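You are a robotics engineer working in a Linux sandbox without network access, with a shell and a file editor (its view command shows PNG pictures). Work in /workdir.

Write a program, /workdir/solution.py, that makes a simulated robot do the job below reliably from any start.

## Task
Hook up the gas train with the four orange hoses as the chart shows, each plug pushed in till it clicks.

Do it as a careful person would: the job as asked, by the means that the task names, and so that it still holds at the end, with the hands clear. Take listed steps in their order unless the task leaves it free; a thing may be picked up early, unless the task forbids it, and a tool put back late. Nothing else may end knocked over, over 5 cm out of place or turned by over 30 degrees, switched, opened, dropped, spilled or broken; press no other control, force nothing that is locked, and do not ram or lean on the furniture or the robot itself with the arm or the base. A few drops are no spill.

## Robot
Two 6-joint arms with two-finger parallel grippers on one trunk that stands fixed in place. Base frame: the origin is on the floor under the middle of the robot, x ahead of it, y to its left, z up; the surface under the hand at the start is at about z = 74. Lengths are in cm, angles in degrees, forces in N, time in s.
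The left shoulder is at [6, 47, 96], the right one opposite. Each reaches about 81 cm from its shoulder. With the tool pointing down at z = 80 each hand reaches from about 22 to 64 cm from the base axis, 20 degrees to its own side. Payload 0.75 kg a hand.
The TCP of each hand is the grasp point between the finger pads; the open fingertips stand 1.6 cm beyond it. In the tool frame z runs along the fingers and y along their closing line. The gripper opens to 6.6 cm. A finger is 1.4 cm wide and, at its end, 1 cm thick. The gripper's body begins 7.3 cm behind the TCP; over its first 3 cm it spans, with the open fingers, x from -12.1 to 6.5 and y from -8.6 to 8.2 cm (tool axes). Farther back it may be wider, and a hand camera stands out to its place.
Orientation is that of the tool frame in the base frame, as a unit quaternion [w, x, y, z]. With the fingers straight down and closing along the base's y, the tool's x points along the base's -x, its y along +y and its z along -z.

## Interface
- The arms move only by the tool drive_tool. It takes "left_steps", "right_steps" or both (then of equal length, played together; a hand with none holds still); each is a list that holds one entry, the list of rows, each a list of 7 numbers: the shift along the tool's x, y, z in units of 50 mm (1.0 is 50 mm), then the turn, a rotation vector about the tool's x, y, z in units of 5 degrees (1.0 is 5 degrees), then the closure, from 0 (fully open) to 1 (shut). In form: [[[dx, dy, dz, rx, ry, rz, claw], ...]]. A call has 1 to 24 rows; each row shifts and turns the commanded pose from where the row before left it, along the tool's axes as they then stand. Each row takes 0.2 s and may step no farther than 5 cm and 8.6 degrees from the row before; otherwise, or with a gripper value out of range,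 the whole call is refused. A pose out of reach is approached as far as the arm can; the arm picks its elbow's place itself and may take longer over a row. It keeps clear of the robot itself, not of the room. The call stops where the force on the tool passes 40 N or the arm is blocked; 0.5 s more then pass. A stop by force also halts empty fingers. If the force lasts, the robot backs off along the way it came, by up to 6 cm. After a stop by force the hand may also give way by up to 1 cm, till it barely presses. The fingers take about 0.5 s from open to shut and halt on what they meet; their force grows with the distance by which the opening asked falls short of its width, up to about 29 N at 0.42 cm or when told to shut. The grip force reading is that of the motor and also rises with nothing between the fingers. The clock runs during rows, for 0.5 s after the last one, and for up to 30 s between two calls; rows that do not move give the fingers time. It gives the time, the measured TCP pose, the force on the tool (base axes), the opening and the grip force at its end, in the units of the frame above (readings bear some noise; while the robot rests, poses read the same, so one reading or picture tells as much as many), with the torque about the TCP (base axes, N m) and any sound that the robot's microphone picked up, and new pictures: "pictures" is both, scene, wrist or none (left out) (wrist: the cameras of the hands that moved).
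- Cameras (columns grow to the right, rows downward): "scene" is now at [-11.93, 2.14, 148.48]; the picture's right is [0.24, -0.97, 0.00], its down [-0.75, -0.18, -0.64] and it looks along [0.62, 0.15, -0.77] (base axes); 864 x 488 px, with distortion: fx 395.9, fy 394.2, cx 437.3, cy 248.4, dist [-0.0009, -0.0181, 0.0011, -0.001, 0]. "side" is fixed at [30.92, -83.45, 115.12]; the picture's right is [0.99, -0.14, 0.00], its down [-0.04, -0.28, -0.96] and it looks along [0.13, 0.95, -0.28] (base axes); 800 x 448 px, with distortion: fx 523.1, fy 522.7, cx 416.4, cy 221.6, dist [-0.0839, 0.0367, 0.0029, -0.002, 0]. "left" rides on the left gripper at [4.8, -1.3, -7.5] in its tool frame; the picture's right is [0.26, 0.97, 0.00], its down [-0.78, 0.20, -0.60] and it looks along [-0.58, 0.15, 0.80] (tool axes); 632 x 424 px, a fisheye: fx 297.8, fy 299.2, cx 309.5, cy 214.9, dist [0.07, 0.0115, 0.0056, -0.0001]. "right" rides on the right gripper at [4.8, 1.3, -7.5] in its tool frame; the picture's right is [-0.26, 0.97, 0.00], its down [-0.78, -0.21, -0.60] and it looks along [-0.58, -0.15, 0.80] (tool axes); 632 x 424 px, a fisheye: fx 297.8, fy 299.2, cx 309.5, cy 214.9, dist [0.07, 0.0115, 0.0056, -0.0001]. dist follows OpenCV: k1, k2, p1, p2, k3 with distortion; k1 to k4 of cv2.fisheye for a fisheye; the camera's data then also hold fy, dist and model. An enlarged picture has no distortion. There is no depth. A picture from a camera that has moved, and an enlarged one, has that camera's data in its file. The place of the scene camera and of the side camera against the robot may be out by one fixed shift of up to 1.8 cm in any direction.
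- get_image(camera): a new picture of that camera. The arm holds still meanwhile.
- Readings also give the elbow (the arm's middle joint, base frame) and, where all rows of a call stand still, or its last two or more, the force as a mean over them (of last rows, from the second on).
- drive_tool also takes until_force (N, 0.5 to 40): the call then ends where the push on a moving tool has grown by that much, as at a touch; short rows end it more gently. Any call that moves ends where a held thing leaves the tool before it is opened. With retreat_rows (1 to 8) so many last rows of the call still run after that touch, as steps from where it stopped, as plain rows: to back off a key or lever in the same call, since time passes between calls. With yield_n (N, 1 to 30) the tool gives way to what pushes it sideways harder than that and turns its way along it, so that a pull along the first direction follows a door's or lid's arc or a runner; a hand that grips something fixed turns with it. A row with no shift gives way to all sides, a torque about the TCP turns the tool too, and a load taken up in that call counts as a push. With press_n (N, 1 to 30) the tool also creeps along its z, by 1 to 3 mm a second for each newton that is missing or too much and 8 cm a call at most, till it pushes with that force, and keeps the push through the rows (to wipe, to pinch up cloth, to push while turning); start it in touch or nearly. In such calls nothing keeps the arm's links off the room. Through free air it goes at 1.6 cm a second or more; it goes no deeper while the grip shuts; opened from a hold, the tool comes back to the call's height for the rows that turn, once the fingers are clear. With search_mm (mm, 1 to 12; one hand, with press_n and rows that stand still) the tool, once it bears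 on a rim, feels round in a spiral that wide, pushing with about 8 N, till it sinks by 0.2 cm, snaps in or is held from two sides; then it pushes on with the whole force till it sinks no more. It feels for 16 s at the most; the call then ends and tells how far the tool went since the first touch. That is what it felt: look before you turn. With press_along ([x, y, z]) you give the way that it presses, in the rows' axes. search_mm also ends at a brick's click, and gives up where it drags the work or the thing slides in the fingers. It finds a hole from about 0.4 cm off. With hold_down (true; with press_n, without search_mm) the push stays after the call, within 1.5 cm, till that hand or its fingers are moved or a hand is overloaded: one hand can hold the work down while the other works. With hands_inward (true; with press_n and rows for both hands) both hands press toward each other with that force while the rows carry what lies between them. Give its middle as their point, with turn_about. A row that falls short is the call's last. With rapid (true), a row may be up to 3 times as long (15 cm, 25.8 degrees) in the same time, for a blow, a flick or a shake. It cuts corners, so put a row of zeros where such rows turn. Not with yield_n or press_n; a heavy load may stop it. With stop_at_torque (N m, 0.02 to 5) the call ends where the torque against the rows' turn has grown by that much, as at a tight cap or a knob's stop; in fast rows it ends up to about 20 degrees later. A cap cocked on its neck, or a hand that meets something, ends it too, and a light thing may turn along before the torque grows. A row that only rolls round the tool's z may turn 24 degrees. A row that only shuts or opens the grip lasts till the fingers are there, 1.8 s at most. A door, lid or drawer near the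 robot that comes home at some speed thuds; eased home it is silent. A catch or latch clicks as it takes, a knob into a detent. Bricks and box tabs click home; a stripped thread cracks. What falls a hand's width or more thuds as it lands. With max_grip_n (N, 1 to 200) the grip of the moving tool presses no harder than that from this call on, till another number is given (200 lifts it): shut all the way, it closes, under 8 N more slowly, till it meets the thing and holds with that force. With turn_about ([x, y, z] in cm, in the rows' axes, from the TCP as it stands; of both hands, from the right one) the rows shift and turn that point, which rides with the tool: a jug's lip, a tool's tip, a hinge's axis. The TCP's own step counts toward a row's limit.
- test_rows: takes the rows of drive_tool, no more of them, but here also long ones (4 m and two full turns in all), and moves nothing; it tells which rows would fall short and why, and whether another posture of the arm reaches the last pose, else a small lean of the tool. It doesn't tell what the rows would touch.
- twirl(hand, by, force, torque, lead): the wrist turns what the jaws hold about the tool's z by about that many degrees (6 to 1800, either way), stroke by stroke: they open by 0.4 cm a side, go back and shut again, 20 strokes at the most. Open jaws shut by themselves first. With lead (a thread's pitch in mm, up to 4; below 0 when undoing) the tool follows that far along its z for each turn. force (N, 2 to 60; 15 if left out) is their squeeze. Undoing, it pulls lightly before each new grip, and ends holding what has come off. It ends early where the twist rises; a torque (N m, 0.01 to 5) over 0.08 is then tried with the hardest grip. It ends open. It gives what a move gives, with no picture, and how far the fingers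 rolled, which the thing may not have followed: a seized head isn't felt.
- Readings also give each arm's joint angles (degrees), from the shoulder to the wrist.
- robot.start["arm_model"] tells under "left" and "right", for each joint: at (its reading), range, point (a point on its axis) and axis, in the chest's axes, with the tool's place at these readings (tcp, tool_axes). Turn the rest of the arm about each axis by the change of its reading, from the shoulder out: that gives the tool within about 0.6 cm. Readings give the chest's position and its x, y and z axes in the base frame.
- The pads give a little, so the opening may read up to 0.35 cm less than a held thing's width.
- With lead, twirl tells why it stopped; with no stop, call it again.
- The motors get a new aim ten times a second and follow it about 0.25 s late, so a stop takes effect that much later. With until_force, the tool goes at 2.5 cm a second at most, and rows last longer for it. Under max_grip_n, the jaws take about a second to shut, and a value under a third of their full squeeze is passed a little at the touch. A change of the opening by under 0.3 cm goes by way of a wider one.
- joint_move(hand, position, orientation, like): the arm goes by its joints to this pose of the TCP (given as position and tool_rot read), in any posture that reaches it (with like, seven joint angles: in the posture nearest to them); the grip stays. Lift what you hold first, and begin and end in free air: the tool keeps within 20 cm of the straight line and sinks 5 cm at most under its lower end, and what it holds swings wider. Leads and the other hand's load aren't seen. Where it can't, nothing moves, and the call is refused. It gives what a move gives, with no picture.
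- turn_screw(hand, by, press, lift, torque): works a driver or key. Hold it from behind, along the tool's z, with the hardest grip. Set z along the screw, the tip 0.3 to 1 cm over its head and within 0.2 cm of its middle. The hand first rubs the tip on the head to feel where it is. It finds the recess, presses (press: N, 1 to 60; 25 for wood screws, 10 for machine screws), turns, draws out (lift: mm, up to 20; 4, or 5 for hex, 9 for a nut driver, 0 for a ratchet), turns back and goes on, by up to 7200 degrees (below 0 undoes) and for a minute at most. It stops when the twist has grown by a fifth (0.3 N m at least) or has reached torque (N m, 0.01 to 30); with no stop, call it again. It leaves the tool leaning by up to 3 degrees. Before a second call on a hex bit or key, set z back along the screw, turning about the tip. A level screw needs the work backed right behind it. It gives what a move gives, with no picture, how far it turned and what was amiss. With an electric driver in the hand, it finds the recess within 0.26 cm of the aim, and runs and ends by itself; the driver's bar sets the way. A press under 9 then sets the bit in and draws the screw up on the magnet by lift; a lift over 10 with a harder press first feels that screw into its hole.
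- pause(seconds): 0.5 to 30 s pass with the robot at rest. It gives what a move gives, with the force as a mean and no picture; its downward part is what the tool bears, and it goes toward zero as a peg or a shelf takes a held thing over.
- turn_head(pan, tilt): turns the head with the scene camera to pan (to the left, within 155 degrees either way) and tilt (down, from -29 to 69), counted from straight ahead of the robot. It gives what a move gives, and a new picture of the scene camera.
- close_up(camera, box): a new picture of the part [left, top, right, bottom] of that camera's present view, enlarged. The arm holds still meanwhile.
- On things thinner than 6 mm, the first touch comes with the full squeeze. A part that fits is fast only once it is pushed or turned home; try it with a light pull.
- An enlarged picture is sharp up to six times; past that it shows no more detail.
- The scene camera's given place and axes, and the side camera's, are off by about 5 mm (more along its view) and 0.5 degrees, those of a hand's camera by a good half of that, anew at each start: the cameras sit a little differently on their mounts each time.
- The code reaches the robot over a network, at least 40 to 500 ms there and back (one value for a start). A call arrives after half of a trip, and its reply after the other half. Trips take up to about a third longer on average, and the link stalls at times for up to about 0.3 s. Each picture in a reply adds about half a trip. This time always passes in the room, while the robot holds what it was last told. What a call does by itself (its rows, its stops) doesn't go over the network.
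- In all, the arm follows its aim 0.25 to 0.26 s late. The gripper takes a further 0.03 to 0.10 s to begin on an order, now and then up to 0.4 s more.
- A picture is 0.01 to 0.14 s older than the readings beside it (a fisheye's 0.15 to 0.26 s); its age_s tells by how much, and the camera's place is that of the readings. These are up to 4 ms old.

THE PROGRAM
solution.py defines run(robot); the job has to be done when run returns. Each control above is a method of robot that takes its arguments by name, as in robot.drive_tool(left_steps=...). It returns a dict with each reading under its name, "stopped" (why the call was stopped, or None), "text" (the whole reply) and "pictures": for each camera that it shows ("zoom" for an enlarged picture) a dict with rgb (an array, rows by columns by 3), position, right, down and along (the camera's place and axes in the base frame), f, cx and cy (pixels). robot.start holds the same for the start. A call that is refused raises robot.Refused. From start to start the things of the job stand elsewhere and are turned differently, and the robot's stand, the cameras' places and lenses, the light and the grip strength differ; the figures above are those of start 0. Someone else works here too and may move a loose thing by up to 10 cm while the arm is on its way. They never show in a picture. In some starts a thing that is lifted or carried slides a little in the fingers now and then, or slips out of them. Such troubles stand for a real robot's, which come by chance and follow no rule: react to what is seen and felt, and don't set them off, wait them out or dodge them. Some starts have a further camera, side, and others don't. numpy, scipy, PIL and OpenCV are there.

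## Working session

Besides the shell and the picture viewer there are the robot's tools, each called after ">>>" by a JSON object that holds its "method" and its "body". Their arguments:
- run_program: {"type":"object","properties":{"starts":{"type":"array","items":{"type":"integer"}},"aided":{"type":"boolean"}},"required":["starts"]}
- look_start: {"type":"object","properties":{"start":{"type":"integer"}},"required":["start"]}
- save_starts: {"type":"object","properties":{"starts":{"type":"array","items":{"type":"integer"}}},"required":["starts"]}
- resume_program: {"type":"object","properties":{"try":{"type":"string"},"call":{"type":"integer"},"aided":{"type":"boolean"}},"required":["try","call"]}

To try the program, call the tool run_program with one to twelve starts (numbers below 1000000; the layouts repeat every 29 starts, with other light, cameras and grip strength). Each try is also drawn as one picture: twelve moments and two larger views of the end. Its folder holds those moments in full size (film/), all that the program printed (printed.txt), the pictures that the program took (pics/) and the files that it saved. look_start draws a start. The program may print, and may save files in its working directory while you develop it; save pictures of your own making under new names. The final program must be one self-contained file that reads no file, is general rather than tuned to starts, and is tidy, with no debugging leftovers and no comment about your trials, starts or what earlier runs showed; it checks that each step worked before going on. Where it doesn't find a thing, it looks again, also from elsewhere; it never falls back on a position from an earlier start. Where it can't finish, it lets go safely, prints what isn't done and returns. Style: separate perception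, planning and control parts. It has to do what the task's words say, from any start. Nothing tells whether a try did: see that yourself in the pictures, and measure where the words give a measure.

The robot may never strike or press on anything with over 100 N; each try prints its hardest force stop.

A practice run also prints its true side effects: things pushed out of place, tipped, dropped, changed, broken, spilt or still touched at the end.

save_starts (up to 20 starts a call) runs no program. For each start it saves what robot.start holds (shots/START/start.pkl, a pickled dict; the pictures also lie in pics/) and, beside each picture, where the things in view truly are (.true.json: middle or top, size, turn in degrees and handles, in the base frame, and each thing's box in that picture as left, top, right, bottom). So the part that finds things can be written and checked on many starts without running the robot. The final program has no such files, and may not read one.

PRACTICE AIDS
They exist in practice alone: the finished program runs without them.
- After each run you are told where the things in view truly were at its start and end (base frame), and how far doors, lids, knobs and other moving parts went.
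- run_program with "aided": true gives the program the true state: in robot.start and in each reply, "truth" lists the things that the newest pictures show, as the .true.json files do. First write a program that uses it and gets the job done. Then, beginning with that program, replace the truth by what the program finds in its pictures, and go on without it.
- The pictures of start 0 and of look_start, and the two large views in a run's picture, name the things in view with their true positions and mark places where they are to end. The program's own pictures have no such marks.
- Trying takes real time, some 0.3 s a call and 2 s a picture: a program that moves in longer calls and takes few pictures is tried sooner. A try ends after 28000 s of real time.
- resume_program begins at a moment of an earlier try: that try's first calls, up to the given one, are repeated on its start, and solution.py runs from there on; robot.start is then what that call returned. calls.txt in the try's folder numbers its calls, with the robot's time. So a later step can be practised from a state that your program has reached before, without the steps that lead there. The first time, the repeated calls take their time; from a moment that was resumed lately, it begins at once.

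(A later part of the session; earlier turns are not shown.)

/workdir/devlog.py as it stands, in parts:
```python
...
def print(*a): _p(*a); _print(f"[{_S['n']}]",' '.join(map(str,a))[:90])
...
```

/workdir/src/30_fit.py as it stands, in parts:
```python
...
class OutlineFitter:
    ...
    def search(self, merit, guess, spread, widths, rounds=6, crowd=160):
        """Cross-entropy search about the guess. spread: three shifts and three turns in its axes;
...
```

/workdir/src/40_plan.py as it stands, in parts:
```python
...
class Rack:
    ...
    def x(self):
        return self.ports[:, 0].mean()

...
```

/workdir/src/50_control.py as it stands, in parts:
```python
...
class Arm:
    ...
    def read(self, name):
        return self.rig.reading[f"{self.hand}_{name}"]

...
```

```bash
cd /workdir && cat devlog.py show.sh seg.sh; ./seg.sh 035_start25 40 66 260
```

```text
# ---- dev logging ----
import pickle as _pk, time as _tm
np.set_printoptions(precision=2,suppress=True,linewidth=220)
_S={'n':0,'pic':0,'t':0,'truth':[],'rec':[],'last':None}
_LOG=open('log.txt','w'); _print=print
def _p(*a): _print(f"[{_S['n']:3d} {_S['t']:5.0f}s]",*a,file=_LOG,flush=True)
def print(*a): _p(*a); _print(f"[{_S['n']}]",' '.join(map(str,a))[:90])
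class _Spy:
    def __init__(s,robot): s._r=robot; s.start=robot.start; s.Refused=robot.Refused
    def __getattr__(s,name):
        f=getattr(s._r,name)
        def g(**k):
            r=f(**k); _S['n']+=1; _S['t']=r.get('time',_S['t'])
            T=r.get('truth')
            if T and r.get('pictures'): _S['truth']=[t for t in (T['things'] if isinstance(T,dict) else T) if t['name']=='hose plug']
            if name in('drive_tool','joint_move','pause'):
                _S['last']=r
                x=[l for l in r['text'].split('\n') if not l.startswith(('left_','right_','time','chest','head','stops so far')) and 'joints allow' not in l]
                hs=[h for h in HANDS if h+'_steps' in k or k.get('hand')==h]
                _p('   ',' | '.join(f"{h[0]} {np.array(r[h+'_position'])} F{np.round(r[h+'_wrist_force']).astype(int)} w{r[h+'_width']} q{np.round(r[h+'_joint angles']).astype(int)[[0,1,3,4,5,6]]}" for h in hs),x or '')
            return r
        return g
def _near(p):
    if not _S['truth']: return ''
    t=min(_S['truth'],key=lambda t:np.linalg.norm(np.array(t['centre'])-p)); return f"true {t['centre']} yaw {t['yaw']} tilt {t['tilt']}"
def _wrapfit(cls,name):
    f=getattr(cls,name); depth=_S.setdefault('d',[0])
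    def g(self,guess,*a,**k):
        depth[0]+=1; t=_tm.process_time(); r=f(self,guess,*a,**k); depth[0]-=1
        if depth[0]==0:
            _p(cls.__name__,name,'None' if r is None else f"{r.point} {r.axis} s{r.score:.2f} d{r.point-guess.point}",_near(guess.point if r is None else r.point) if cls is PlugFinder else '')
            L=_S['last']
            _S['rec'].append(dict(cls=cls.__name__,fn=name,n=_S['n'],cam=self.view.pose.point,centre=self.view.centre,guess=(guess.point,guess.axes),args=a,colour=getattr(self,'colour',None),res=r and (r.point,r.axes,float(r.score)),truth=_S['truth'],
                 tools={h:(L[h+'_position'],L[h+'_tool_rot'],L[h+'_width']) for h in HANDS}))
            _pk.dump(_S['rec'],open('rec.pkl','wb'))
        return r
    setattr(cls,name,g)
for _c in (PlugFinder,PortFinder):
    for _n in ('find','refine','locate'): _wrapfit(_c,_n)
_pi=PortFinder.__init__
def _pinit(self,view,colour): _pi(self,view,colour); self.colour=colour
PortFinder.__init__=_pinit
def _wrap(cls,name,show=None):
    f=cls.__dict__[name]; st=isinstance(f,staticmethod); f=f.__func__ if st else f
    def g(*a,**k):
        if show is None: _p('==',name,[x for x in a if isinstance(x,(int,float,str))])
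        r=f(*a,**k)
        if show: _p(name,show(r,*a))
        return r
    setattr(cls,name,staticmethod(g) if st else g)
for _n in list(Job.__dict__):
    if _n in ('survey_by_hand','pinch_hose','touch_bench','take_plug','spot_hanging_plug','hand_over','plug_in','recover','finish_link','begin_link','swing_forward','push_home','unplug','bring_within_reach'): _wrap(Job,_n)
_wrap(BenchMap,'shift_from',lambda r,*a:(r[0],[p.point[:2] for p in r[1]]))
_wrap(BenchMap,'snap_to_hose',lambda r,*a:r)
_wrap(BenchMap,'find_hoses',lambda r,*a:[([p.point[:2].round(1).tolist() for p in h.plugs],round(h.covered,2)) for h in r])
def _sight(r,job,arm,port,held,mouth,*a):
    held,mouth=held.pose,mouth.pose; P=arm.pose@held; n=P.along(NOSE_END)-mouth.point; ah=unit(across(arm.pose.axis,mouth.axis)); B=np.array([ah,np.cross(mouth.axis,ah),mouth.axis])
    return f"nose(ahead,left,up) {B@n} tilt {np.degrees(B@P.axis)[:2].round(0)} held {GRIPPED_PLUG.local(held.point)} {np.degrees(GRIPPED_PLUG.axes.T@held.axis)[:2].round(0)}"
_wrap(Job,'sight',_sight)
_wrap(Job,'line_up',lambda r,*a:(a[-1],r))
_op=open_ports
def open_ports(*a):
    r=_op(*a); _p('OPEN',sorted(r)); return r
_fa=find_arch
def find_arch(*a):
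    r=_fa(*a); _p('ARCH',r); return r
_pl=plan_link
def plan_link(*a):
    t=_tm.process_time(); p=_pl(*a)
    if p: _p('PLAN',p.link,p.hand,'heading',p.heading,'arch',p.arch,'pinch',p.pinch.spot,'long',p.pinch.long_end,'hd',round(p.pinch.heading),'tip',p.pinch.tip,'lean',p.pinch.lean,'open',round(p.pinch.opening,1),'cpu',round(_tm.process_time()-t,1))
    return p
_run=run
def run(robot):
    try: _run(_Spy(robot))
    except Exception as e:
        import traceback; _p(traceback.format_exc()); print('CRASH',repr(e))
#!/bin/sh
for d in "$@"; do echo "--- $d"; grep "PLAN\|Setback\|Not done\|ARCH\|swing\|unplug\|bring_\|stopped\|pop\|thud\|Trace" $d/log.txt | cut -c1-140; grep line_up $d/log.txt | sed 's/.*line_up ((\(.*\)), .*/\1/' | sort | uniq -c | tr '\n' ';'; echo; done
#!/bin/sh
awk -F'[][]' -v a=$2 -v b=$3 '{split($2,x," "); if (x[1]>=a && x[1]<=b) print}' runs/$1/log.txt | cut -c1-${4:-230}
[ 40    91s]     r [46.66 -0.82 94.14] F[-3 -5  0] w1.53 q[ 61  34  86 -84  40 106] 
[ 41    91s] PlugFinder locate [47.15 -0.9  93.76] [ 0.08  0.03 -1.  ] s0.65 d[-0.03  0.   -0.03] true [46.8, -1.7, 93.1] yaw 117.0 tilt 4
[ 41    91s] PortFinder locate [47.68 -1.17 90.22] [-0.02 -0.02  1.  ] s0.60 d[-0.07  0.07 -0.22] 
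[ 41    91s] sight nose(ahead,left,up) [-0.21  0.45  1.03] tilt [ 1. -0.] held [-0.21  0.21 -0.25] [ 0. -1.]
[ 42    95s]     r [47.22 -1.11 93.65] F[-3 -4  1] w1.53 q[ 60  34  86 -85  40 106] 
[ 43    95s] PlugFinder locate [47.72 -1.19 93.29] [ 0.08  0.02 -1.  ] s0.65 d[-0.01  0.01  0.01] true [47.4, -2.0, 92.7] yaw 117.0 tilt 4
[ 43    95s] PortFinder locate [47.7  -1.14 90.26] [-0.02 -0.02  1.  ] s0.58 d[-0.02  0.07 -0.11] 
[ 43    95s] sight nose(ahead,left,up) [0.21 0.01 0.55] tilt [ 2. -0.] held [-0.21  0.21 -0.25] [ 0. -1.]
[ 43    95s] line_up ((0.22, 0.0), np.float64(0.5471350454131926))
[ 43    95s] == push_home [np.float64(0.5471350454131926)]
[ 44    98s]     r [47.26 -1.07 92.77] F[-4 -6  2] w1.52 q[ 60  35  86 -85  40 106] 
[ 45    99s]     r [47.27 -1.09 92.58] F[-3 -4  4] w1.52 q[ 60  36  85 -84  40 106] 
[ 46   100s]     r [47.29 -1.09 92.37] F[-2 -1  6] w1.52 q[ 60  36  85 -84  40 106] 
[ 47   101s]     r [47.29 -1.14 92.32] F[ 0 -2  8] w1.52 q[ 60  36  85 -84  40 106] 
[ 48   102s]     r [47.35 -1.13 92.22] F[-1 -1 11] w1.52 q[ 60  36  85 -84  40 106] 
[ 49   104s]     r [47.32 -1.15 91.98] F[ 2  1 10] w1.52 q[ 60  36  85 -84  40 106] 
[ 50   104s]     r [47.37 -1.12 91.81] F[ 2  0 13] w1.52 q[ 60  36  85 -83  40 106] 
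[ 51   106s]     r [47.38 -1.14 91.8 ] F[ 2  2 15] w1.52 q[ 60  36  85 -83  40 106] 
[ 52   106s]     r [47.39 -1.15 91.8 ] F[ 2  1 18] w1.52 q[ 60  36  85 -83  40 106] 
[ 53   108s]     r [47.4  -1.16 91.8 ] F[ 3  2 21] w1.52 q[ 60  36  85 -83  40 106] 
[ 54   109s]     r [47.41 -1.16 91.8 ] F[ 2  2 23] w1.52 q[ 60  36  85 -83  40 106] 
[ 55   110s]     r [47.42 -1.17 91.8 ] F[ 1  2 26] w1.52 q[ 60  36  85 -83  40 106] 
[ 56   111s]     r [47.43 -1.22 91.81] F[ 2  1 27] w1.52 q[ 60  36  85 -83  40 106] 
[ 57   114s]     r [47.37 -1.09 91.76] F[-6 -6  4] w1.52 q[ 60  36  85 -83  40 106] 
[ 58   115s]     r [47.36 -1.08 91.77] F[-3 -2 -2] w1.52 q[ 60  36  85 -83  40 106] 
[ 59   116s]     r [47.34 -1.06 91.77] F[-5 -6 -7] w1.52 q[ 60  36  85 -83  40 106] 
[ 60   118s]     r [47.31 -1.06 91.82] F[-4 -6 -8] w1.52 q[ 60  36  85 -83  40 106] 
[ 61   119s]     r [47.31 -1.02 91.94] F[-6 -4 -9] w1.52 q[ 60  36  85 -84  41 106] 
[ 62   120s]     r [47.31 -0.96 92.03] F[ -6  -5 -11] w1.52 q[ 60  36  85 -84  41 105] 
[ 63   121s]     r [48.16 -0.64 95.38] F[ 0  0 -2] w1.46 q[ 60  34  84 -86  41 106] ['heard: pop']
[ 64   123s]     r [47.69 -1.07 94.23] F[3 3 0] w1.45 q[ 60  34  85 -84  41 105] 
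[ 65   126s]     r [47.19 -1.03 94.23] F[-1 -3  1] w1.45 q[ 60  34  86 -84  41 106] 
[ 66   126s] PlugFinder locate [47.58 -1.07 93.83] [-0.05 -0.03 -1.  ] s0.58 d[-0.12  0.05 -0.04] true [47.3, -1.9, 93.2] yaw 127.0 tilt 3
[ 66   126s] PortFinder locate [47.73 -1.12 90.23] [-0.02 -0.02  1.  ] s0.60 d[ 0.01  0.08 -0.11] 
[ 66   126s] sight nose(ahead,left,up) [0.11 0.09 1.15] tilt [-0. -1.] held [-0.24  0.19 -0.25] [-2. -0.]
```

```bash
cd /workdir && grep -l "pop" runs/0[23]*/log.txt; grep -h "heard" runs/0[23]*/log.txt | sed "s/.*\(\['\)/\1/" | sort | uniq -c | sort -rn | head -20; sed -n 1,5p runs/035_start25/calls.txt; sed -n 48,53p runs/035_start25/calls.txt | cut -c1-300; ls runs/035_start25
```

```text
runs/032_start13/log.txt
runs/032_start15/log.txt
runs/032_start16/log.txt
runs/035_start25/log.txt
    223 ['heard: snap']
      4 ['heard: pop']
      1 ['heard: thud, thud, thud']
      1 ['heard: thud, thud']
1 3.7 s drive_tool
2 5.0 s turn_head
3 5.2 s close_up
4 17.5 s drive_tool
5 18.9 s drive_tool
48 102.3 s drive_tool
49 103.5 s drive_tool
50 104.5 s drive_tool
51 105.5 s drive_tool
52 106.5 s drive_tool
53 107.5 s drive_tool
calls.txt
film
film.png
log.txt
pics
printed.txt
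rec.pkl
solution.py
```

```bash
cd /workdir && cat src/10_rack.py src/20_bench.py
```

```text
# ----------------------------------------------------------------------------
# Perception: the rack
# ----------------------------------------------------------------------------
def colour_masks(rgb):
    r, g, b = np.moveaxis(np.asarray(rgb, np.float32), -1, 0)
    return {"red": r > 0.72 * (g + b), "blue": b > 0.7 * (r + g),
            "white": np.min(rgb, -1) > 0.68 * np.max(rgb, -1)}


def colour_name(rgb):
    return next((name for name, shows in colour_masks(rgb).items() if shows), None)


def find_holes(view):
    """The places and colours of open ports: dark holes in coloured tops."""
    step = 0.08
    xs, ys = np.arange(36, 64, step), np.arange(-46, 46, step)
    grid = np.stack(np.meshgrid(xs, ys, [PORT_Z], indexing="ij"), -1)[:, :, 0]
    top = blurred(sample(view.rgb, view.project(grid)), 0.1 / step)
    value = top.max(-1)
    shifts = [np.round(0.75 / step * heading_vector(a)[:2]).astype(int) for a in range(0, 360, 30)]
    ring = np.array([np.roll(value, shift, (0, 1)) for shift in shifts])
    depth = blurred((np.sort(ring, 0)[1] - value) / (ring.mean(0) + 20), 0.08 / step)
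    peaks = (depth == ndimage.maximum_filter(depth, int(1.5 / step))) & (depth > 0.2)
    holes = []
    for i, j in np.argwhere(peaks & view.shows(grid, 8)):
        around = np.array([top[(i + a) % len(xs), (j + b) % len(ys)] for a, b in shifts])
        names = [colour_name(rgb) for rgb in around]
        colour = colour_name(np.median(around, 0))
        if colour and names.count(colour) >= 9:
            holes.append((grid[i, j], colour))
    return holes


def open_ports(view, ports):
    """The ports whose holes show."""
    return {k for place, colour in find_holes(view) for k, port in enumerate(ports)
            if colour == PORTS[k][1] and np.linalg.norm(place - port) < 0.5}


def find_ports(view):
    """The eight ports, left to right: the rack's row, laid through the holes that show."""
    holes = find_holes(view)
    places = np.array([hole[0] for hole in holes]).reshape(-1, 3)
    fits = np.array([[hole[1] == colour for hole in holes] for _, colour in PORTS])
    options = np.argwhere(fits)
    best = []
    for (i, a), (j, b) in itertools.combinations(options, 2):
        span = PORT_OFFSETS[j] - PORT_OFFSETS[i]
        if span < 20:
            continue
        along = (places[b] - places[a]) / span
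        if abs(np.linalg.norm(along) - 1) > 0.06 or along[1] > -0.8:
            continue
        row = places[a] + np.outer(PORT_OFFSETS - PORT_OFFSETS[i], along)
        misses = np.linalg.norm(row[:, None] - places, axis=-1) + 9.0 * ~fits
        matched = [(k, misses[k].argmin()) for k in range(len(PORTS)) if misses[k].min() < 0.4]
        best = max(best, matched, key=len)
    if len(best) < 6:
        return None
    ports, seen = np.array(best).T
    along, first = np.polyfit(PORT_OFFSETS[ports], places[seen], 1)
    return first + np.outer(PORT_OFFSETS, along)


def true_to_scale(view, ports):
    """The row's known length tells how high the camera truly is: its shift, and the ports from there."""
    stretch = np.linalg.norm(ports[-1] - ports[0]) / PORT_OFFSETS[-1]
    rays = (ports - view.pose.point) / stretch
    shift = (PORT_Z - rays[0, 2] - view.pose.point[2]) * UP
    return shift, view.pose.point + shift + rays


# ----------------------------------------------------------------------------
# Perception: hoses that lie on the bench
# ----------------------------------------------------------------------------
TRACE_STEP = 0.5


def orangeness(rgb):
    """1 on a hose, 0 elsewhere."""
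    r, g, b = np.moveaxis(np.asarray(rgb, np.float32) + 4.0, -1, 0)
    return (np.clip(((r - b) / r - 0.42) / 0.2, 0, 1) * np.clip((0.72 - g / r) / 0.1, 0, 1)
            * np.clip(((g - b) / r - 0.05) / 0.08, 0, 1))


def greenness(rgb):
    """The bench's colour, alike in light and shade."""
    r, g, b = np.moveaxis(np.log(np.asarray(rgb, np.float32) + 4.0), -1, 0)
    return g - (r + b) / 2


class Hose:
    """A hose on the bench: its centre line from its first plug on, the plugs that show, and
    how strongly the picture says that something lies across it."""

    def __init__(self, line, plugs, covered):
        self.line, self.plugs, self.covered = line, plugs, covered

    def shifted(self, shift):
        return Hose(self.line + shift, [plug.shifted(shift) for plug in self.plugs], self.covered)

    def from_each_end(self):
        both = [self, Hose(self.line[::-1], self.plugs[::-1], self.covered)]
        return both[:len(self.plugs)]


class BenchMap:
    """A part of the bench as seen from straight above."""

    STEP = 0.0625

    def __init__(self, view, low, high, level=BENCH_Z + 0.75, hidden=None):
        self.origin = np.array([*low[:2], level])
        xs, ys = (np.arange(a, b, self.STEP) for a, b in zip(low[:2], high[:2]))
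        pixels = view.project(np.stack(np.meshgrid(xs, ys, [level], indexing="ij"), -1)[:, :, 0])
        self.seen = np.all((pixels > 0) & (pixels < view.size - 1), -1)
        if hidden is not None:
            self.seen &= sample(hidden, pixels) == 0
        self.rgb = blurred(sample(view.rgb, pixels), 0.05 / self.STEP)
        self.orange = (orangeness(self.rgb) * self.seen).astype(np.float32)
        near = (blurred(self.orange, 1.5 / self.STEP) > 0.02) & self.seen
        if not near.any():
            near = ~near
        value, green = self.rgb.mean(-1), greenness(self.rgb)
        darker = np.clip((0.9 - value / (np.percentile(value[near], 70) + 1)) / 0.15, 0, 1)
        greyer = np.clip((np.percentile(green[near], 70) - green - 0.03) / 0.05, 0, 1)
        self.dark = (darker * greyer * (1 - self.orange) * self.seen).astype(np.float32)
        self.glow = np.maximum(self.rgb[..., 0] - self.rgb[..., 2], 0) * self.orange
        ridge = blurred(self.glow, 0.12 / self.STEP)
        full = np.percentile(np.append(ridge[self.orange > 0.9], 1.0), 85)
        self.ridge = np.minimum(ridge / full, 1.0).astype(np.float32)

    def at(self, image, points):
        return sample(image, (np.asarray(points)[..., 1::-1] - self.origin[1::-1]) / self.STEP)

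    def spots(self, mask, every):
        return np.argwhere(mask[::every, ::every]) * every * self.STEP + self.origin[:2]

    def plug_score(self, middles, headings):
        nose = np.stack([np.cos(headings), np.sin(headings)], -1)[:, None]
        side = nose[..., ::-1] * [-1, 1]

        def mean(image, alongs, sides):
            a, s = np.array(list(itertools.product(alongs, sides))).T
            return self.at(image, middles[:, None] + a[:, None] * nose + s[:, None] * side).mean(-1)

        lengthwise = np.linspace(-1.1, 1.1, 7)
        body = mean(self.dark, lengthwise, np.linspace(-0.62, 0.62, 5))
        flanks = [mean(self.dark, lengthwise, (s, 1.15 * s)) for s in (-1.15, 1.15)]
        ends = mean(self.dark, (-1.55, 1.55), (-0.65, 0.0, 0.65))
        hose = mean(self.orange, (-2.3, -2.7, -3.1), (-0.35, 0.0, 0.35))
        ferrule = mean(self.orange, (-1.4, -1.7), (-0.2, 0.0, 0.2))
        return body * (1 - 0.25 * sum(flanks) - 0.5 * ends) * np.minimum(hose / 0.55, 1) - 0.4 * ferrule

    def find_plugs(self):
        solid = blurred(self.dark, 0.45 / self.STEP) > 0.6
        beside = ndimage.maximum_filter(self.orange, int(5.5 / self.STEP)) > 0.8
        spots = self.spots(solid & beside, 3)
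        if not len(spots):
            return []
        headings = np.radians(np.arange(0, 360, 10))
        scores = np.array([self.plug_score(spots, np.full(len(spots), h)) for h in headings])
        score, heading = scores.max(0), headings[scores.argmax(0)]
        fine = np.array(list(itertools.product(np.linspace(-0.2, 0.2, 7), np.linspace(-0.2, 0.2, 7),
                                               np.radians(np.arange(-9, 10, 3)))))
        plugs = []
        while score.max() > 0.45:
            k = score.argmax()
            tries = np.append(spots[k], heading[k]) + fine
            weights = np.exp(60 * self.plug_score(tries[:, :2], tries[:, 2]).astype(float))
            x, y, h = weights @ tries / weights.sum()
            plugs.append(Pose([x, y, self.origin[2]], frame_along(heading_vector(np.degrees(h)), UP)))
            score[np.linalg.norm(spots - spots[k], axis=1) < 1.45] = 0
        return plugs

    def trace(self, plug, others):
        """Follow the hose from a plug; gives its centre line and the plug at its far end."""
        step, turns = TRACE_STEP, np.radians([-14, -8, -3, 0, 3, 8, 14])
        start = plug.along(FERRULE_END)[:2]
        paths = (start + np.outer(np.linspace(-0.4, 0.4, 5), plug.axes[:2, 1]))[:, None]
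        headings, costs = np.full(5, np.radians(heading_of(-plug.axis))), np.zeros(5)
        best = (np.inf, None, None)
        for count in range(1, int((HOSE_LENGTH + 1.5) / step) + 1):
            parent = np.repeat(np.arange(len(paths)), len(turns))
            bend = np.tile(turns, len(paths))
            headings = headings[parent] + bend
            forward = np.stack([np.cos(headings), np.sin(headings)], -1)
            ends = paths[parent, -1] + step * forward
            costs = costs[parent] + 1 - self.at(self.ridge, ends) + 12 * bend ** 2
            order = np.argsort(costs)
            cells = np.round(np.c_[ends / 0.1, headings / 0.1][order]) @ [4e6, 1e3, 1]
            keep = order[np.sort(np.unique(cells, return_index=True)[1])[:700]]
            paths = np.concatenate([paths[parent[keep]], ends[keep, None]], 1)
            headings, costs, forward = headings[keep], costs[keep], forward[keep]
            short = HOSE_LENGTH - count * step
            if abs(short) < step / 2 and costs[0] + 14 < best[0]:
                best = (costs[0] + 14, paths[0], None)
            for other in others if abs(short) <= 1.5 else ():
                miss = np.linalg.norm(paths[:, -1] - other.along(FERRULE_END)[:2], axis=1)
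                total = costs + 4 * miss ** 2 + 20 * (1 - forward @ other.axis[:2]) + short ** 2
                if total.min() < best[0]:
                    best = (total.min(), paths[total.argmin()], other)
        return best

    def covering(self, line):
        """The deepest dark stroke across the middle of a hose."""
        dense = ndimage.zoom(line, (6, 1), order=1)[8:-8]
        side = unit(np.gradient(dense, axis=0))[:, ::-1] * [-1, 1]
        glow = np.max([self.at(self.glow, dense + s * side) for s in (-0.08, 0.0, 0.08)], 0)
        glow = ndimage.gaussian_filter1d(glow, 0.8)
        return float(np.max(1 - glow / (ndimage.percentile_filter(glow, 70, 90) + 1e-3)))

    def find_hoses(self):
        plugs = self.find_plugs()
        traces = [(*self.trace(p, [q for q in plugs if q is not p]), p) for p in plugs]
        hoses, used = [], set()
        for _, line, far, near in sorted(traces, key=lambda t: t[0]):
            if id(near) in used:
                continue
            ends = [near] if far is None or id(far) in used else [near, far]
            used.update(id(p) for p in ends)
            visible = line[:np.flatnonzero(self.at(self.orange, line) > 0.5).max(initial=6) + 1]
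            level = np.full(len(visible), BENCH_Z + HOSE_R)
            hoses.append(Hose(np.c_[visible, level], ends, self.covering(visible)))
        return hoses

    def shift_from(self, hoses, reach):
        """How far hoses that another camera saw must be moved to lie as this map shows them."""
        orange = self.spots(self.orange > 0.8, 4)
        lines = np.concatenate([hose.line for hose in hoses])[:, :2]
        known = [plug for hose in hoses for plug in hose.plugs]
        best, plugs = (0.5, None), self.find_plugs()
        for here, there in itertools.product(plugs, known):
            shift = (here.point - there.point) * [1, 1, 0]
            if np.linalg.norm(shift) < reach and here.axis @ there.axis > 0.92:
                near = orange[np.linalg.norm(orange - here.point[:2], axis=1) < 12]
                misses = distances(near - shift[:2], lines)
                agreement = np.mean(np.clip(1.5 - misses, 0, 1)) - 0.01 * np.linalg.norm(shift)
                best = max(best, (agreement, shift), key=lambda option: option[0])
        return best[1], plugs

    def snap_to_hose(self, line, reach):
        """The sideways shift that lays a short piece of centre line on the hose, if one is there."""
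        side = np.cross(UP, unit(line[-1] - line[0]))
        shifts = np.arange(-reach, reach + 0.01, 0.05)
        widths = np.linspace(-HOSE_R, HOSE_R, 7)
        places = line + (shifts[:, None] + widths)[..., None, None] * side
        scores = self.at(self.orange, places).mean((1, 2))
        if scores.max() < 0.4:
            return None
        peak = shifts[np.argmax(scores - 0.1 * np.abs(shifts))]
        weights = scores ** 2 * (np.abs(shifts - peak) < 0.5)
        return side * (weights @ shifts) / weights.sum()


def find_arch(view, lines):
    """Of the lines on which a hose may hang, given by name, the one that the picture shows."""
    apart = ndimage.distance_transform_edt(orangeness(blurred(view.rgb, 1.0)) < 0.5).astype(np.float32)
    return min(lines, key=lambda name: np.minimum(
        sample(apart, view.project(lines[name])) / view.scale_at(lines[name]), 3.0).mean())
```

```bash
cd /workdir && cat src/30_fit.py
```

```text
# ----------------------------------------------------------------------------
# Perception: fitting the outline of a plug or a port to a close picture
# ----------------------------------------------------------------------------
DARK, PLAIN, FAINT = 0.3, -0.12, -0.05


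def ring(radius, level, angles):
    level = np.broadcast_to(level, np.shape(angles))
    return np.stack([radius * np.cos(angles), radius * np.sin(angles), level], -1)


def flanks(eye, radius, low, high):
    """The two sides of a cylinder that show against the background, for eyes in its frame."""
    angles = np.arctan2(eye[:, 1:2], eye[:, :1]) + half_turn(eye, radius) * [-1, 1]
    return np.stack([ring(radius, low, angles), ring(radius, high, angles)], 2)


def half_turn(eye, radius):
    return np.arccos(np.clip(radius / np.hypot(eye[:, :1], eye[:, 1:2]), 0, 1))


def rim(eye, radius, level, near, pieces=4):
    """The near or the far arc of a circle, as chords."""
    facing, half = np.arctan2(eye[:, 1:2], eye[:, :1]), half_turn(eye, radius)
    middle, half = (facing, half) if near else (facing + np.pi, np.pi - half)
    grow = 1 + (np.pi / pieces) ** 2 / 12
    points = ring(radius * grow, level, middle + half * np.linspace(-1, 1, pieces + 1))
    return np.stack([points[:, :-1], points[:, 1:]], 2)


def end_rim(eye, radius, level, outward, pieces=4):
    """The arc of a cylinder's end that shows against the background."""
    hidden = (eye[:, 2] - level) * outward < 0
    return np.where(hidden[:, None, None, None], rim(eye, radius, level, True, pieces),
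                    rim(eye, radius, level, False, pieces))


def shared(total, shown):
    return total * shown / (shown.sum(1, keepdims=True) + 1e-6)


def plug_outline(eye):
    """A plug's edges in its own frame, as groups of (ends, weight, a level inside, rounding,
    the step in brightness of a clear edge: above 0 if it is dark inside, below 0 if either way)."""
    angles = np.arange(7) * np.pi / 3
    facing = eye @ ring(1.0, 0.0, angles[:6] + np.pi / 6).T > HEX_R * np.sqrt(0.75)
    long = np.stack([ring(HEX_R, level, angles[:6]) for level in (0.15 - HEX_END, HEX_END - 0.15)], 1)
    fronts, backs = (np.stack([ring(HEX_END_R, level, angles[:6]), ring(HEX_END_R, level, angles[1:])], 1)
                     for level in (HEX_END, -HEX_END))
    before = np.roll(facing, 1, axis=1)
    ridges = 1.0 * (facing & before)
    front_rim, back_rim = 1.0 * (facing != (eye[:, 2:] > HEX_END)), 1.0 * (facing != (eye[:, 2:] < -HEX_END))
    return [(long[None], 1.0 * (facing != before), 0.0, 0.0, DARK),
            (long[None], shared(0.6, ridges), 0.0, 0.0, FAINT),
            (fronts[None], shared(1.4, front_rim), 0.0, 0.0, DARK),
            (backs[None], shared(1.1, back_rim), 0.0, 0.0, DARK),
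            (flanks(eye, NOSE_R, HEX_END + 0.25, NOSE_END - 0.2), 0.8, 0.0, 0.0, PLAIN),
            (end_rim(eye, NOSE_END_R, NOSE_END, 1, 3), 0.15, 0.0, 0.0, PLAIN),
            (flanks(eye, FERRULE_R, FERRULE_END + 0.05, -HEX_END - 0.25), 0.25, 0.0, 0.0, PLAIN)]


def port_outline(eye):
    """The same for a port, whose frame has z upward from the middle of its top."""
    return [(flanks(eye, PORT_R, 0.2 - PORT_H, -0.15), 1.5, -1.0, 0.0, PLAIN),
            (rim(eye, PORT_R - PORT_ROUND, -PORT_ROUND, False, 6), 0.3, -1.0, PORT_ROUND, PLAIN),
            (rim(eye, PORT_R - PORT_ROUND, PORT_ROUND - PORT_H, True, 6), 0.3, -1.0, PORT_ROUND, PLAIN),
            (rim(eye, PORT_R - 0.3 * PORT_ROUND, -0.3 * PORT_ROUND, True, 6), 0.15, 0.0, 0.0, -DARK),
            (rim(eye, HOLE_R, 0.0, True), 0.3, 0.0, 0.0, DARK),
            (rim(eye, HOLE_R, 0.0, False), 0.3, 0.0, 0.0, DARK)]


class OutlineFitter:
    """Moves a model about till its outline lies on the picture's edges."""

    def __init__(self, view, channels=(1 / 3, 1 / 3, 1 / 3)):
        """channels: the mix of red, green and blue in which a dark inside is darker."""
        self.view, self.channels = view, np.array(channels, np.float32)
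        self.log = np.log(view.rgb.astype(np.float32) + 20.0)
        self.smooth = blurred(view.rgb, 2.0)
        self.levels = {}
        self.random = np.random.default_rng(0)

    def level(self, reach):
        """The picture, blurred to suit samples that lie so many pixels off an edge."""
        if reach not in self.levels:
            self.levels[reach] = blurred(self.log, 0.5 * reach)
        return self.levels[reach]

    def pixels(self, points, axes, local):
        """Where places given in each candidate's own frame lie in the picture."""
        local = np.broadcast_to(local, (len(points), *np.shape(local)[1:]))
        world = local.reshape(len(points), -1, 3) @ np.swapaxes(axes, 1, 2) + points[:, None]
        return self.view.project(world).reshape(*local.shape[:-1], 2)

    def cover(self, mask, points, axes, local):
        """The mask's mean over these places of each candidate."""
        return sample(mask, self.pixels(points, axes, np.asarray(local, float)[None])).mean(1)

    def edges(self, outline, points, axes, count):
        """Spots along each candidate's edges, with outward normals, weights and kinds."""
        groups = outline(np.einsum("nij,ni->nj", axes, self.view.pose.point - points))
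        shapes = [(len(points), group[0].shape[1]) for group in groups]
        ends = np.concatenate([np.broadcast_to(g[0], (*s, 2, 3)) for g, s in zip(groups, shapes)], 1)
        weight, inner, rounding, kind = (
            np.concatenate([np.broadcast_to(g[k], s) for g, s in zip(groups, shapes)], 1) for k in (1, 2, 3, 4))
        a, b = np.moveaxis(self.pixels(points, axes, ends), 2, 0)
        normal = unit(b - a)[..., ::-1] * [-1, 1]
        inner = self.pixels(points, axes, inner[..., None] * UP)
        normal *= np.sign(np.sum(((a + b) / 2 - inner) * normal, -1, keepdims=True))
        outward = normal * (rounding * self.view.scale_at(points)[:, None])[..., None]
        spots = (a + outward)[:, :, None] + ((np.arange(count) + 0.5) / count)[:, None] * (b - a)[:, :, None]
        return spots, normal[:, :, None], weight, kind

    def change(self, spots, normal, kind, reach):
        """How much the picture changes across each edge, from 0 to 1."""
        image = self.level(reach)
        inside = np.all((spots > 1) & (spots < self.view.size - 2), -1, keepdims=True)
        step = ((sample(image, spots + reach * normal) - sample(image, spots - reach * normal)) * inside).mean(-2)
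        return np.where(kind > 0, step @ self.channels, -np.sqrt((step ** 2).mean(-1))) / kind

    def contrast(self, outline, points, axes, reach, count=4):
        spots, normal, weight, kind = self.edges(outline, points, axes, count)
        change = self.change(spots, normal, kind, reach)
        return (weight * change / (np.abs(change) + 1)).sum(1) / weight.sum(1)

    def search(self, merit, guess, spread, widths, rounds=6, crowd=160):
        """Cross-entropy search about the guess. spread: three shifts and three turns in its axes;
        widths: how far off the outline the picture is sampled, stage by stage, in cm."""
        mean, covariance = np.zeros(6), np.eye(6)
        ranks = np.log(crowd / 4 + 0.5) - np.log(np.arange(1, crowd // 4 + 1))
        ranks /= ranks.sum()
        for width in widths:
            reach = max(1.5, round(width * self.view.scale_at(guess.point), 1))
            for _ in range(rounds):
                tries = self.random.multivariate_normal(mean, covariance, crowd)
                scores = merit(*candidates(guess, tries * spread), reach) - 0.002 * (tries ** 2).sum(1)
                best = tries[np.argsort(-scores)[:len(ranks)]]
                covariance = 0.3 * covariance + 0.7 * ((best - mean).T * ranks) @ (best - mean)
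                mean = ranks @ best
        points, axes = candidates(guess, mean[None] * spread)
        return Pose(points[0], axes[0], float(merit(points, axes, reach)[0]))

    def nearest_edges(self, outline, fit, reach):
        """For short pieces of the outline: where the picture has an edge beside them, and how sure."""
        spots, normal, weight, kind = (a[0] for a in self.edges(outline, fit.point[None], fit.axes[None], 24))
        spots, normal = spots.reshape(-1, 4, 6, 2), normal[:, None]
        shifts = np.arange(-reach, reach + 0.01, 0.25)
        change = self.change(spots + shifts[:, None, None, None, None] * normal, normal, kind[:, None], 1.0)
        peak = change.max(0)
        pull = np.clip(change - 0.8 * peak, 0, None) * (np.abs(shifts[:, None, None] - shifts[change.argmax(0)]) < 1.6)
        shift = (pull * shifts[:, None, None]).sum(0) / (pull.sum(0) + 1e-9)
        sure = np.clip(peak, 0, None) / (np.abs(peak) + 0.7) * (np.abs(shift) < reach - 0.6)
        return spots.mean(2) + shift[..., None] * normal[:, :, 0], normal[:, :, 0], sure * weight[:, None]

    def polish(self, outline, fit, spread):
        """Least squares on the edges beside the outline, to a fraction of a pixel."""
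        step = np.zeros(6)
        for reach in (5.0, 3.0, 2.5):
            found, normal, sure = self.nearest_edges(outline, Pose(*(a[0] for a in candidates(fit, step[None] * spread))), reach)
            for _ in range(4):
                steps = step + np.vstack([np.zeros(6), 1e-3 * np.eye(6)])
                spots = self.edges(outline, *candidates(fit, steps * spread), 4)[0]
                misses = np.sum((spots - found) * normal, -1).reshape(7, -1)
                slopes = (misses[1:] - misses[0]) / 1e-3
                weights = 4 * sure.ravel() / (1 + (misses[0] / (0.25 * reach)) ** 2)
                step -= np.linalg.solve((slopes * weights) @ slopes.T + np.eye(6), (slopes * weights) @ misses[0] + step)
        points, axes = candidates(fit, step[None] * spread)
        return Pose(points[0], axes[0], float(self.contrast(outline, points, axes, 2.0, 12)[0]))


def candidates(guess, steps):
    """Points and axes of the guess when shifted, tilted and rolled by each of these steps."""
    tilts = Rotation.from_rotvec(np.radians(steps[:, 3:] * [1, 1, 0]))
    rolls = Rotation.from_rotvec(np.radians(steps[:, 3:] * [0, 0, 1]))
    return guess.point + steps[:, :3] @ guess.axes.T, guess.axes @ (tilts * rolls).as_matrix()


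def on_axis(*levels):
    return np.outer(levels, UP)


def inside(radius, *levels):
    return np.concatenate([ring(radius, level, np.arange(6) * np.pi / 3) for level in levels])


def distinct_best(points, scores, count, apart):
    """The best few candidates that lie so far from one another."""
    scores, chosen = scores.copy(), []
    while len(chosen) < count and scores.max() > -np.inf:
        chosen.append(scores.argmax())
        scores[np.linalg.norm(points - points[chosen[-1]], axis=1) < apart] = -np.inf
    return chosen


class PlugFinder(OutlineFitter):
    """A plug is a grey hexagon at the end of an orange hose."""

    def __init__(self, view):
        super().__init__(view)
        self.orange = orangeness(self.smooth).astype(np.float32)
        top, low = self.smooth.max(-1), self.smooth.min(-1)
        darker = 0.65 - top / np.percentile(top, 90)
        self.grey = np.clip((0.45 - (top - low) / (top + 20)) / 0.15, 0, 1) * np.clip(darker / 0.2, 0, 1)
        self.grey = self.grey.astype(np.float32)

    def colours(self, points, axes):
        hose = self.cover(self.orange, points, axes, inside(0.15, FERRULE_END - 0.35, FERRULE_END - 0.8))
        ferrule = self.cover(self.orange, points, axes, on_axis(-1.4, -1.65))
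        body = self.cover(self.grey, points, axes, inside(0.55, -0.95, 0.0, 0.95))
        return (0.3 + 0.7 * hose) * (1 - 0.7 * ferrule) * body

    def merit(self, points, axes, reach):
        return self.contrast(plug_outline, points, axes, reach) + 0.25 * self.colours(points, axes)

    def refine(self, guess, doubt=1.0):
        """The plug near a guess that is good to about doubt times 2 mm and 5 degrees."""
        ray = guess.point - self.view.pose.point
        facing = frame_along(guess.axis, ray)
        roll = heading_of(facing.T @ guess.axes[:, 0])
        spread = np.array([0.35 * doubt, 0.15 * doubt, 0.15 * doubt, 4 * doubt, 5 * doubt, 12.0])
        start = Pose(guess.point, facing @ turn(UP, (roll + 30) % 60 - 30))
        widths = [width for width in (0.2, 0.1, 0.05) if width <= 0.16 * doubt + 0.02]
        return self.polish(plug_outline, self.search(self.merit, start, spread, widths), spread)

    def locate(self, guess):
        """A plug that should be just there, but may have rolled or slid."""
        fits = [self.refine(Pose(guess.point, guess.axes @ turn(UP, roll)), doubt) for roll, doubt in ((0, 1.0), (30, 2.0))]
        if max(fit.score for fit in fits) < 0.45:
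            fits.append(self.find(guess, 2.0))
        return max((fit for fit in fits if fit and fit.score > 0.3), key=lambda fit: fit.score, default=None)

    def find(self, guess, radius):
        """The plug within the radius of the guess, or None."""
        depth = self.view.pose.local(guess.point)[2]
        every = max(1, int(0.16 * self.view.scale_at(guess.point)))
        anchors = np.argwhere(self.orange[::every, ::every] > 0.7)[:, ::-1] * every
        ray = guess.point - self.view.pose.point
        found = []
        for farther, lean in itertools.product(np.linspace(-0.7, 0.7, 5) * min(radius, 0.4 * depth), range(-50, 51, 10)):
            frame = frame_along(turn(ray, lean) @ guess.axis, ray)
            points = self.view.at_depth(anchors, depth + farther) + (0.3 - FERRULE_END) * frame[:, 2]
            points = points[np.linalg.norm(points - guess.point, axis=1) < radius]
            if len(points):
                axes = np.repeat(frame[None], len(points), 0)
                best = np.argsort(-self.colours(points, axes))[:60]
                found.append((points[best], axes[best]))
        if not found:
            return None
        points, axes = (np.concatenate(parts) for parts in zip(*found))
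        reach = max(1.5, round(0.2 * self.view.scale_at(guess.point), 1))
        scores = self.merit(points, axes, reach) + 0.25 * self.colours(points, axes)
        best = self.best_of([Pose(points[k], axes[k]) for k in distinct_best(points, scores, 3, 1.0)], (0, 20, -20), 2.5)
        best = max(best, self.best_of([best] * 3, (0, 20, -20), 2.0), key=lambda fit: fit.score)
        return best if best.score > 0.3 and np.linalg.norm(best.point - guess.point) < 1.3 * radius else None

    def best_of(self, guesses, rolls, doubt):
        fits = [self.refine(Pose(guess.point, guess.axes @ turn(UP, roll)), doubt) for guess, roll in zip(guesses, rolls)]
        for fit in fits:
            fit.score *= self.colours(fit.point[None], fit.axes[None])[0] ** 0.3
        return max(fits, key=lambda fit: fit.score)


class PortFinder(OutlineFitter):
    """A port is a coloured upright cylinder with a hole that lacks its colour, even where the top glares."""

    TINTS = {"red": (1.0, -0.35, -0.35), "blue": (-0.35, -0.35, 1.0), "white": (1 / 3, 1 / 3, 1 / 3)}

    def __init__(self, view, colour):
        super().__init__(view, self.TINTS[colour])
        self.mask = colour_masks(self.smooth)[colour].astype(np.float32)
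        self.tint = np.maximum(self.smooth @ self.channels, 0)

    def colours(self, points, axes):
        top = sample(self.tint, self.pixels(points, axes, inside(0.62, 0.0)[None]))
        hole = 1 - self.cover(self.tint, points, axes, inside(0.15, 0.0)) / (np.sort(top, 1)[:, 1:4].mean(1) + 1)
        return self.cover(self.mask, points, axes, inside(0.7, -0.4, -1.1, -1.8)) * np.clip(hole / 0.4, 0, 1)

    def merit(self, points, axes, reach):
        return self.contrast(port_outline, points, axes, reach) + 0.25 * self.colours(points, axes)

    def refine(self, guess, doubt=1.0):
        """The port near a guess that is good to about doubt times 2 mm."""
        start = Pose(guess.point, frame_along(guess.axis, guess.point - self.view.pose.point))
        spread = np.array([0.25 * doubt, 0.12 * doubt, 0.12 * doubt, 1.5 * doubt, 1.5 * doubt, 0.0])
        widths = [width for width in (0.16, 0.08, 0.04) if width <= 0.1 * doubt]
        fit = self.polish(port_outline, self.search(self.merit, start, spread, widths), spread)
        fit.score *= self.cover(self.mask, fit.point[None], fit.axes[None], inside(0.65, -0.7, -1.5))[0]
        return fit

    def locate(self, guess, radius):
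        """The port at the guess, or within the radius of it if that is above 0."""
        fit = None if radius else self.refine(guess)
        return fit if fit and fit.score > 0.5 else self.find(guess, radius or 1.0)

    def find(self, guess, radius):
        """The port within the radius of the guess and about as high, or None."""
        ray = guess.point - self.view.pose.point
        fine, coarse = (np.arange(-radius, radius + 0.01, step) for step in (0.15, 0.4))
        shifts = np.array(list(itertools.product(fine, fine, coarse))) @ frame_along(ray, UP).T
        points = guess.point + shifts[(np.abs(shifts[:, 2]) < 1.4) & (np.linalg.norm(shifts, axis=1) < 1.2 * radius)]
        axes = np.repeat(guess.axes[None], len(points), 0)
        best = np.argsort(-self.colours(points, axes))[:1500]
        points, axes = points[best], axes[best]
        scores = self.merit(points, axes, round(0.15 * self.view.scale_at(guess.point), 1))
        fits = [self.refine(Pose(points[k], guess.axes), 2.0) for k in distinct_best(points, scores, 4, 0.7)]
        best = max(fits, key=lambda fit: fit.score - 0.02 * shortfall(8.0, angle_between(fit.axis, UP)))
        return best if best.score > 0.35 else None


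class Average:
    """The mean of several sightings of one thing. It starts afresh when the thing has clearly moved."""

    def __init__(self, guess, trust, memory):
        """The guess counts as so many sightings of the axis as it is trusted, and as none of the place."""
        self.pose, self.count, self.trust, self.memory = guess, 0, trust, memory

    def add(self, pose):
        if np.linalg.norm(pose.point - self.pose.point) > 0.35:
            self.count = 0
        if angle_between(pose.axis, self.pose.axis) > 12.0:
            self.trust = 0
        self.count, self.trust = min(self.count + 1, 4), min(self.trust + 1, self.memory)
        axis = self.pose.axis + (pose.axis - self.pose.axis) / self.trust
        self.pose = Pose(self.pose.point + (pose.point - self.pose.point) / self.count, frame_along(axis, pose.axes[:, 0]))
```

```bash
cd /workdir && cat t_tilt.py; cat > t_depth.py <<'EOF'
import re,glob,numpy as np
rows=[]
for f in sorted(glob.glob('runs/03[0-9]*/log.txt')+glob.glob('runs/02[6-9]*/log.txt')):
    L=open(f).read().split('\n')
    lastz={}
    for i,l in enumerate(L):
        m=re.search(r'== push_home \[np.float64\(([-\d.]+)\)',l)
        if m:
            h=float(m.group(1))
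            # previous pose line
            for j in range(i-1,0,-1):
                p=re.search(r'\]\s+([lr]) \[\s*([-\d.]+)\s+([-\d.]+)\s+([-\d.]+)\s*\] F\[\s*(-?\d+)\s+(-?\d+)\s+(-?\d+)',L[j])
                if p: break
            lev=float(p.group(4))-h
            seq=[];snap=None
            for j in range(i+1,len(L)):
                p=re.search(r'\]\s+([lr]) \[\s*([-\d.]+)\s+([-\d.]+)\s+([-\d.]+)\s*\] F\[\s*(-?\d+)\s+(-?\d+)\s+(-?\d+)',L[j])
                if not p: break
                d=lev-float(p.group(4));F=int(p.group(7))
                if seq and F<seq[-1][1]-6 and len(seq)>3 and 'snap' not in L[j]: break
                seq.append((round(d,2),F))
                if 'snap' in L[j]: snap=len(seq)-1
                if snap is not None and len(seq)>snap+1: break
            rows.append((f.split('/')[1],L[i][:5],snap,seq))
s=np.array([r[3][r[2]][0] for r in rows if r[2] is not None]); s2=np.array([r[3][-1][0] for r in rows if r[2] is not None])
print(len(s),np.percentile(s,[0,5,25,50,75,95,100]),np.percentile(s2,[0,5,25,50,75,95,100]))
for r in rows:
    if r[2] is None and max(x[0] for x in r[3])>0.6: print(r)
print(sum(r[2] is None for r in rows))
EOF
python3 t_depth.py
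```

```text
import re,glob,numpy as np
for f in sorted(glob.glob('runs/03[1-9]*/log.txt'))+sorted(glob.glob('runs/02[589]*/log.txt')):
    L=open(f).read().split('\n'); out=[]
    for i,l in enumerate(L):
        if '== push_home' in l:
            b=L[max(0,i-6):i]
            pl=[x for x in b if 'PlugFinder locate' in x]; po=[x for x in b if 'PortFinder locate' in x]; sg=[x for x in b if 'sight nose' in x]
            if not(pl and po and sg): continue
            t=re.search(r'tilt (\d+)',pl[-1]); V=lambda x:np.array(re.findall(r'\[([^\]]*)\]',x)[2].split(),float)
            try: a,b2=V(pl[-1]),V(po[-1])
            except Exception: continue
            ang=np.degrees(np.arccos(min(1,-a@b2/np.linalg.norm(a)/np.linalg.norm(b2))))
            est=np.hypot(*np.array(re.search(r'tilt \[([^\]]*)\]',sg[-1]).group(1).split(),float))
            n=0; res='miss'; F=0
            for x in L[i+1:]:
                if 'Finder' in x or '==' in x or 'OPEN' in x: break
                n+=1
                if 'snap' in x: res=f'ok{n}'; break
            if res=='miss': res=f'MISS{n}'
            out.append(f"{t and t.group(1)}/{est:.0f}/{ang:.0f}:{res}")
    if out: print(f[5:-8],' '.join(out))
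176 [1.12  1.18  1.24  1.305 1.38  1.47  1.64 ] [1.14   1.2    1.28   1.34   1.39   1.4825 1.69  ]
('028_start2', '[227 ', None, [(0.22, 3), (0.26, 4), (0.44, 4), (0.53, 5), (0.66, 7), (0.68, 9), (0.71, 12), (0.75, 14), (0.78, 16), (0.81, 19), (0.84, 20), (0.88, 23), (0.91, 24), (0.94, 28)])
('033_start18', '[130 ', None, [(-0.04, 1), (0.5, 3), (0.55, 5), (0.63, 7), (0.76, 8), (0.79, 12), (0.81, 13), (0.85, 17), (0.89, 16), (0.94, 19), (0.98, 21), (1.01, 24), (1.05, 25), (1.12, 25)])
('035_start25', '[ 43 ', None, [(0.33, 2), (0.52, 4), (0.73, 6), (0.78, 8), (0.88, 11), (1.12, 10), (1.29, 13), (1.3, 15), (1.3, 18), (1.3, 21), (1.3, 23), (1.3, 26), (1.29, 27)])
36
```

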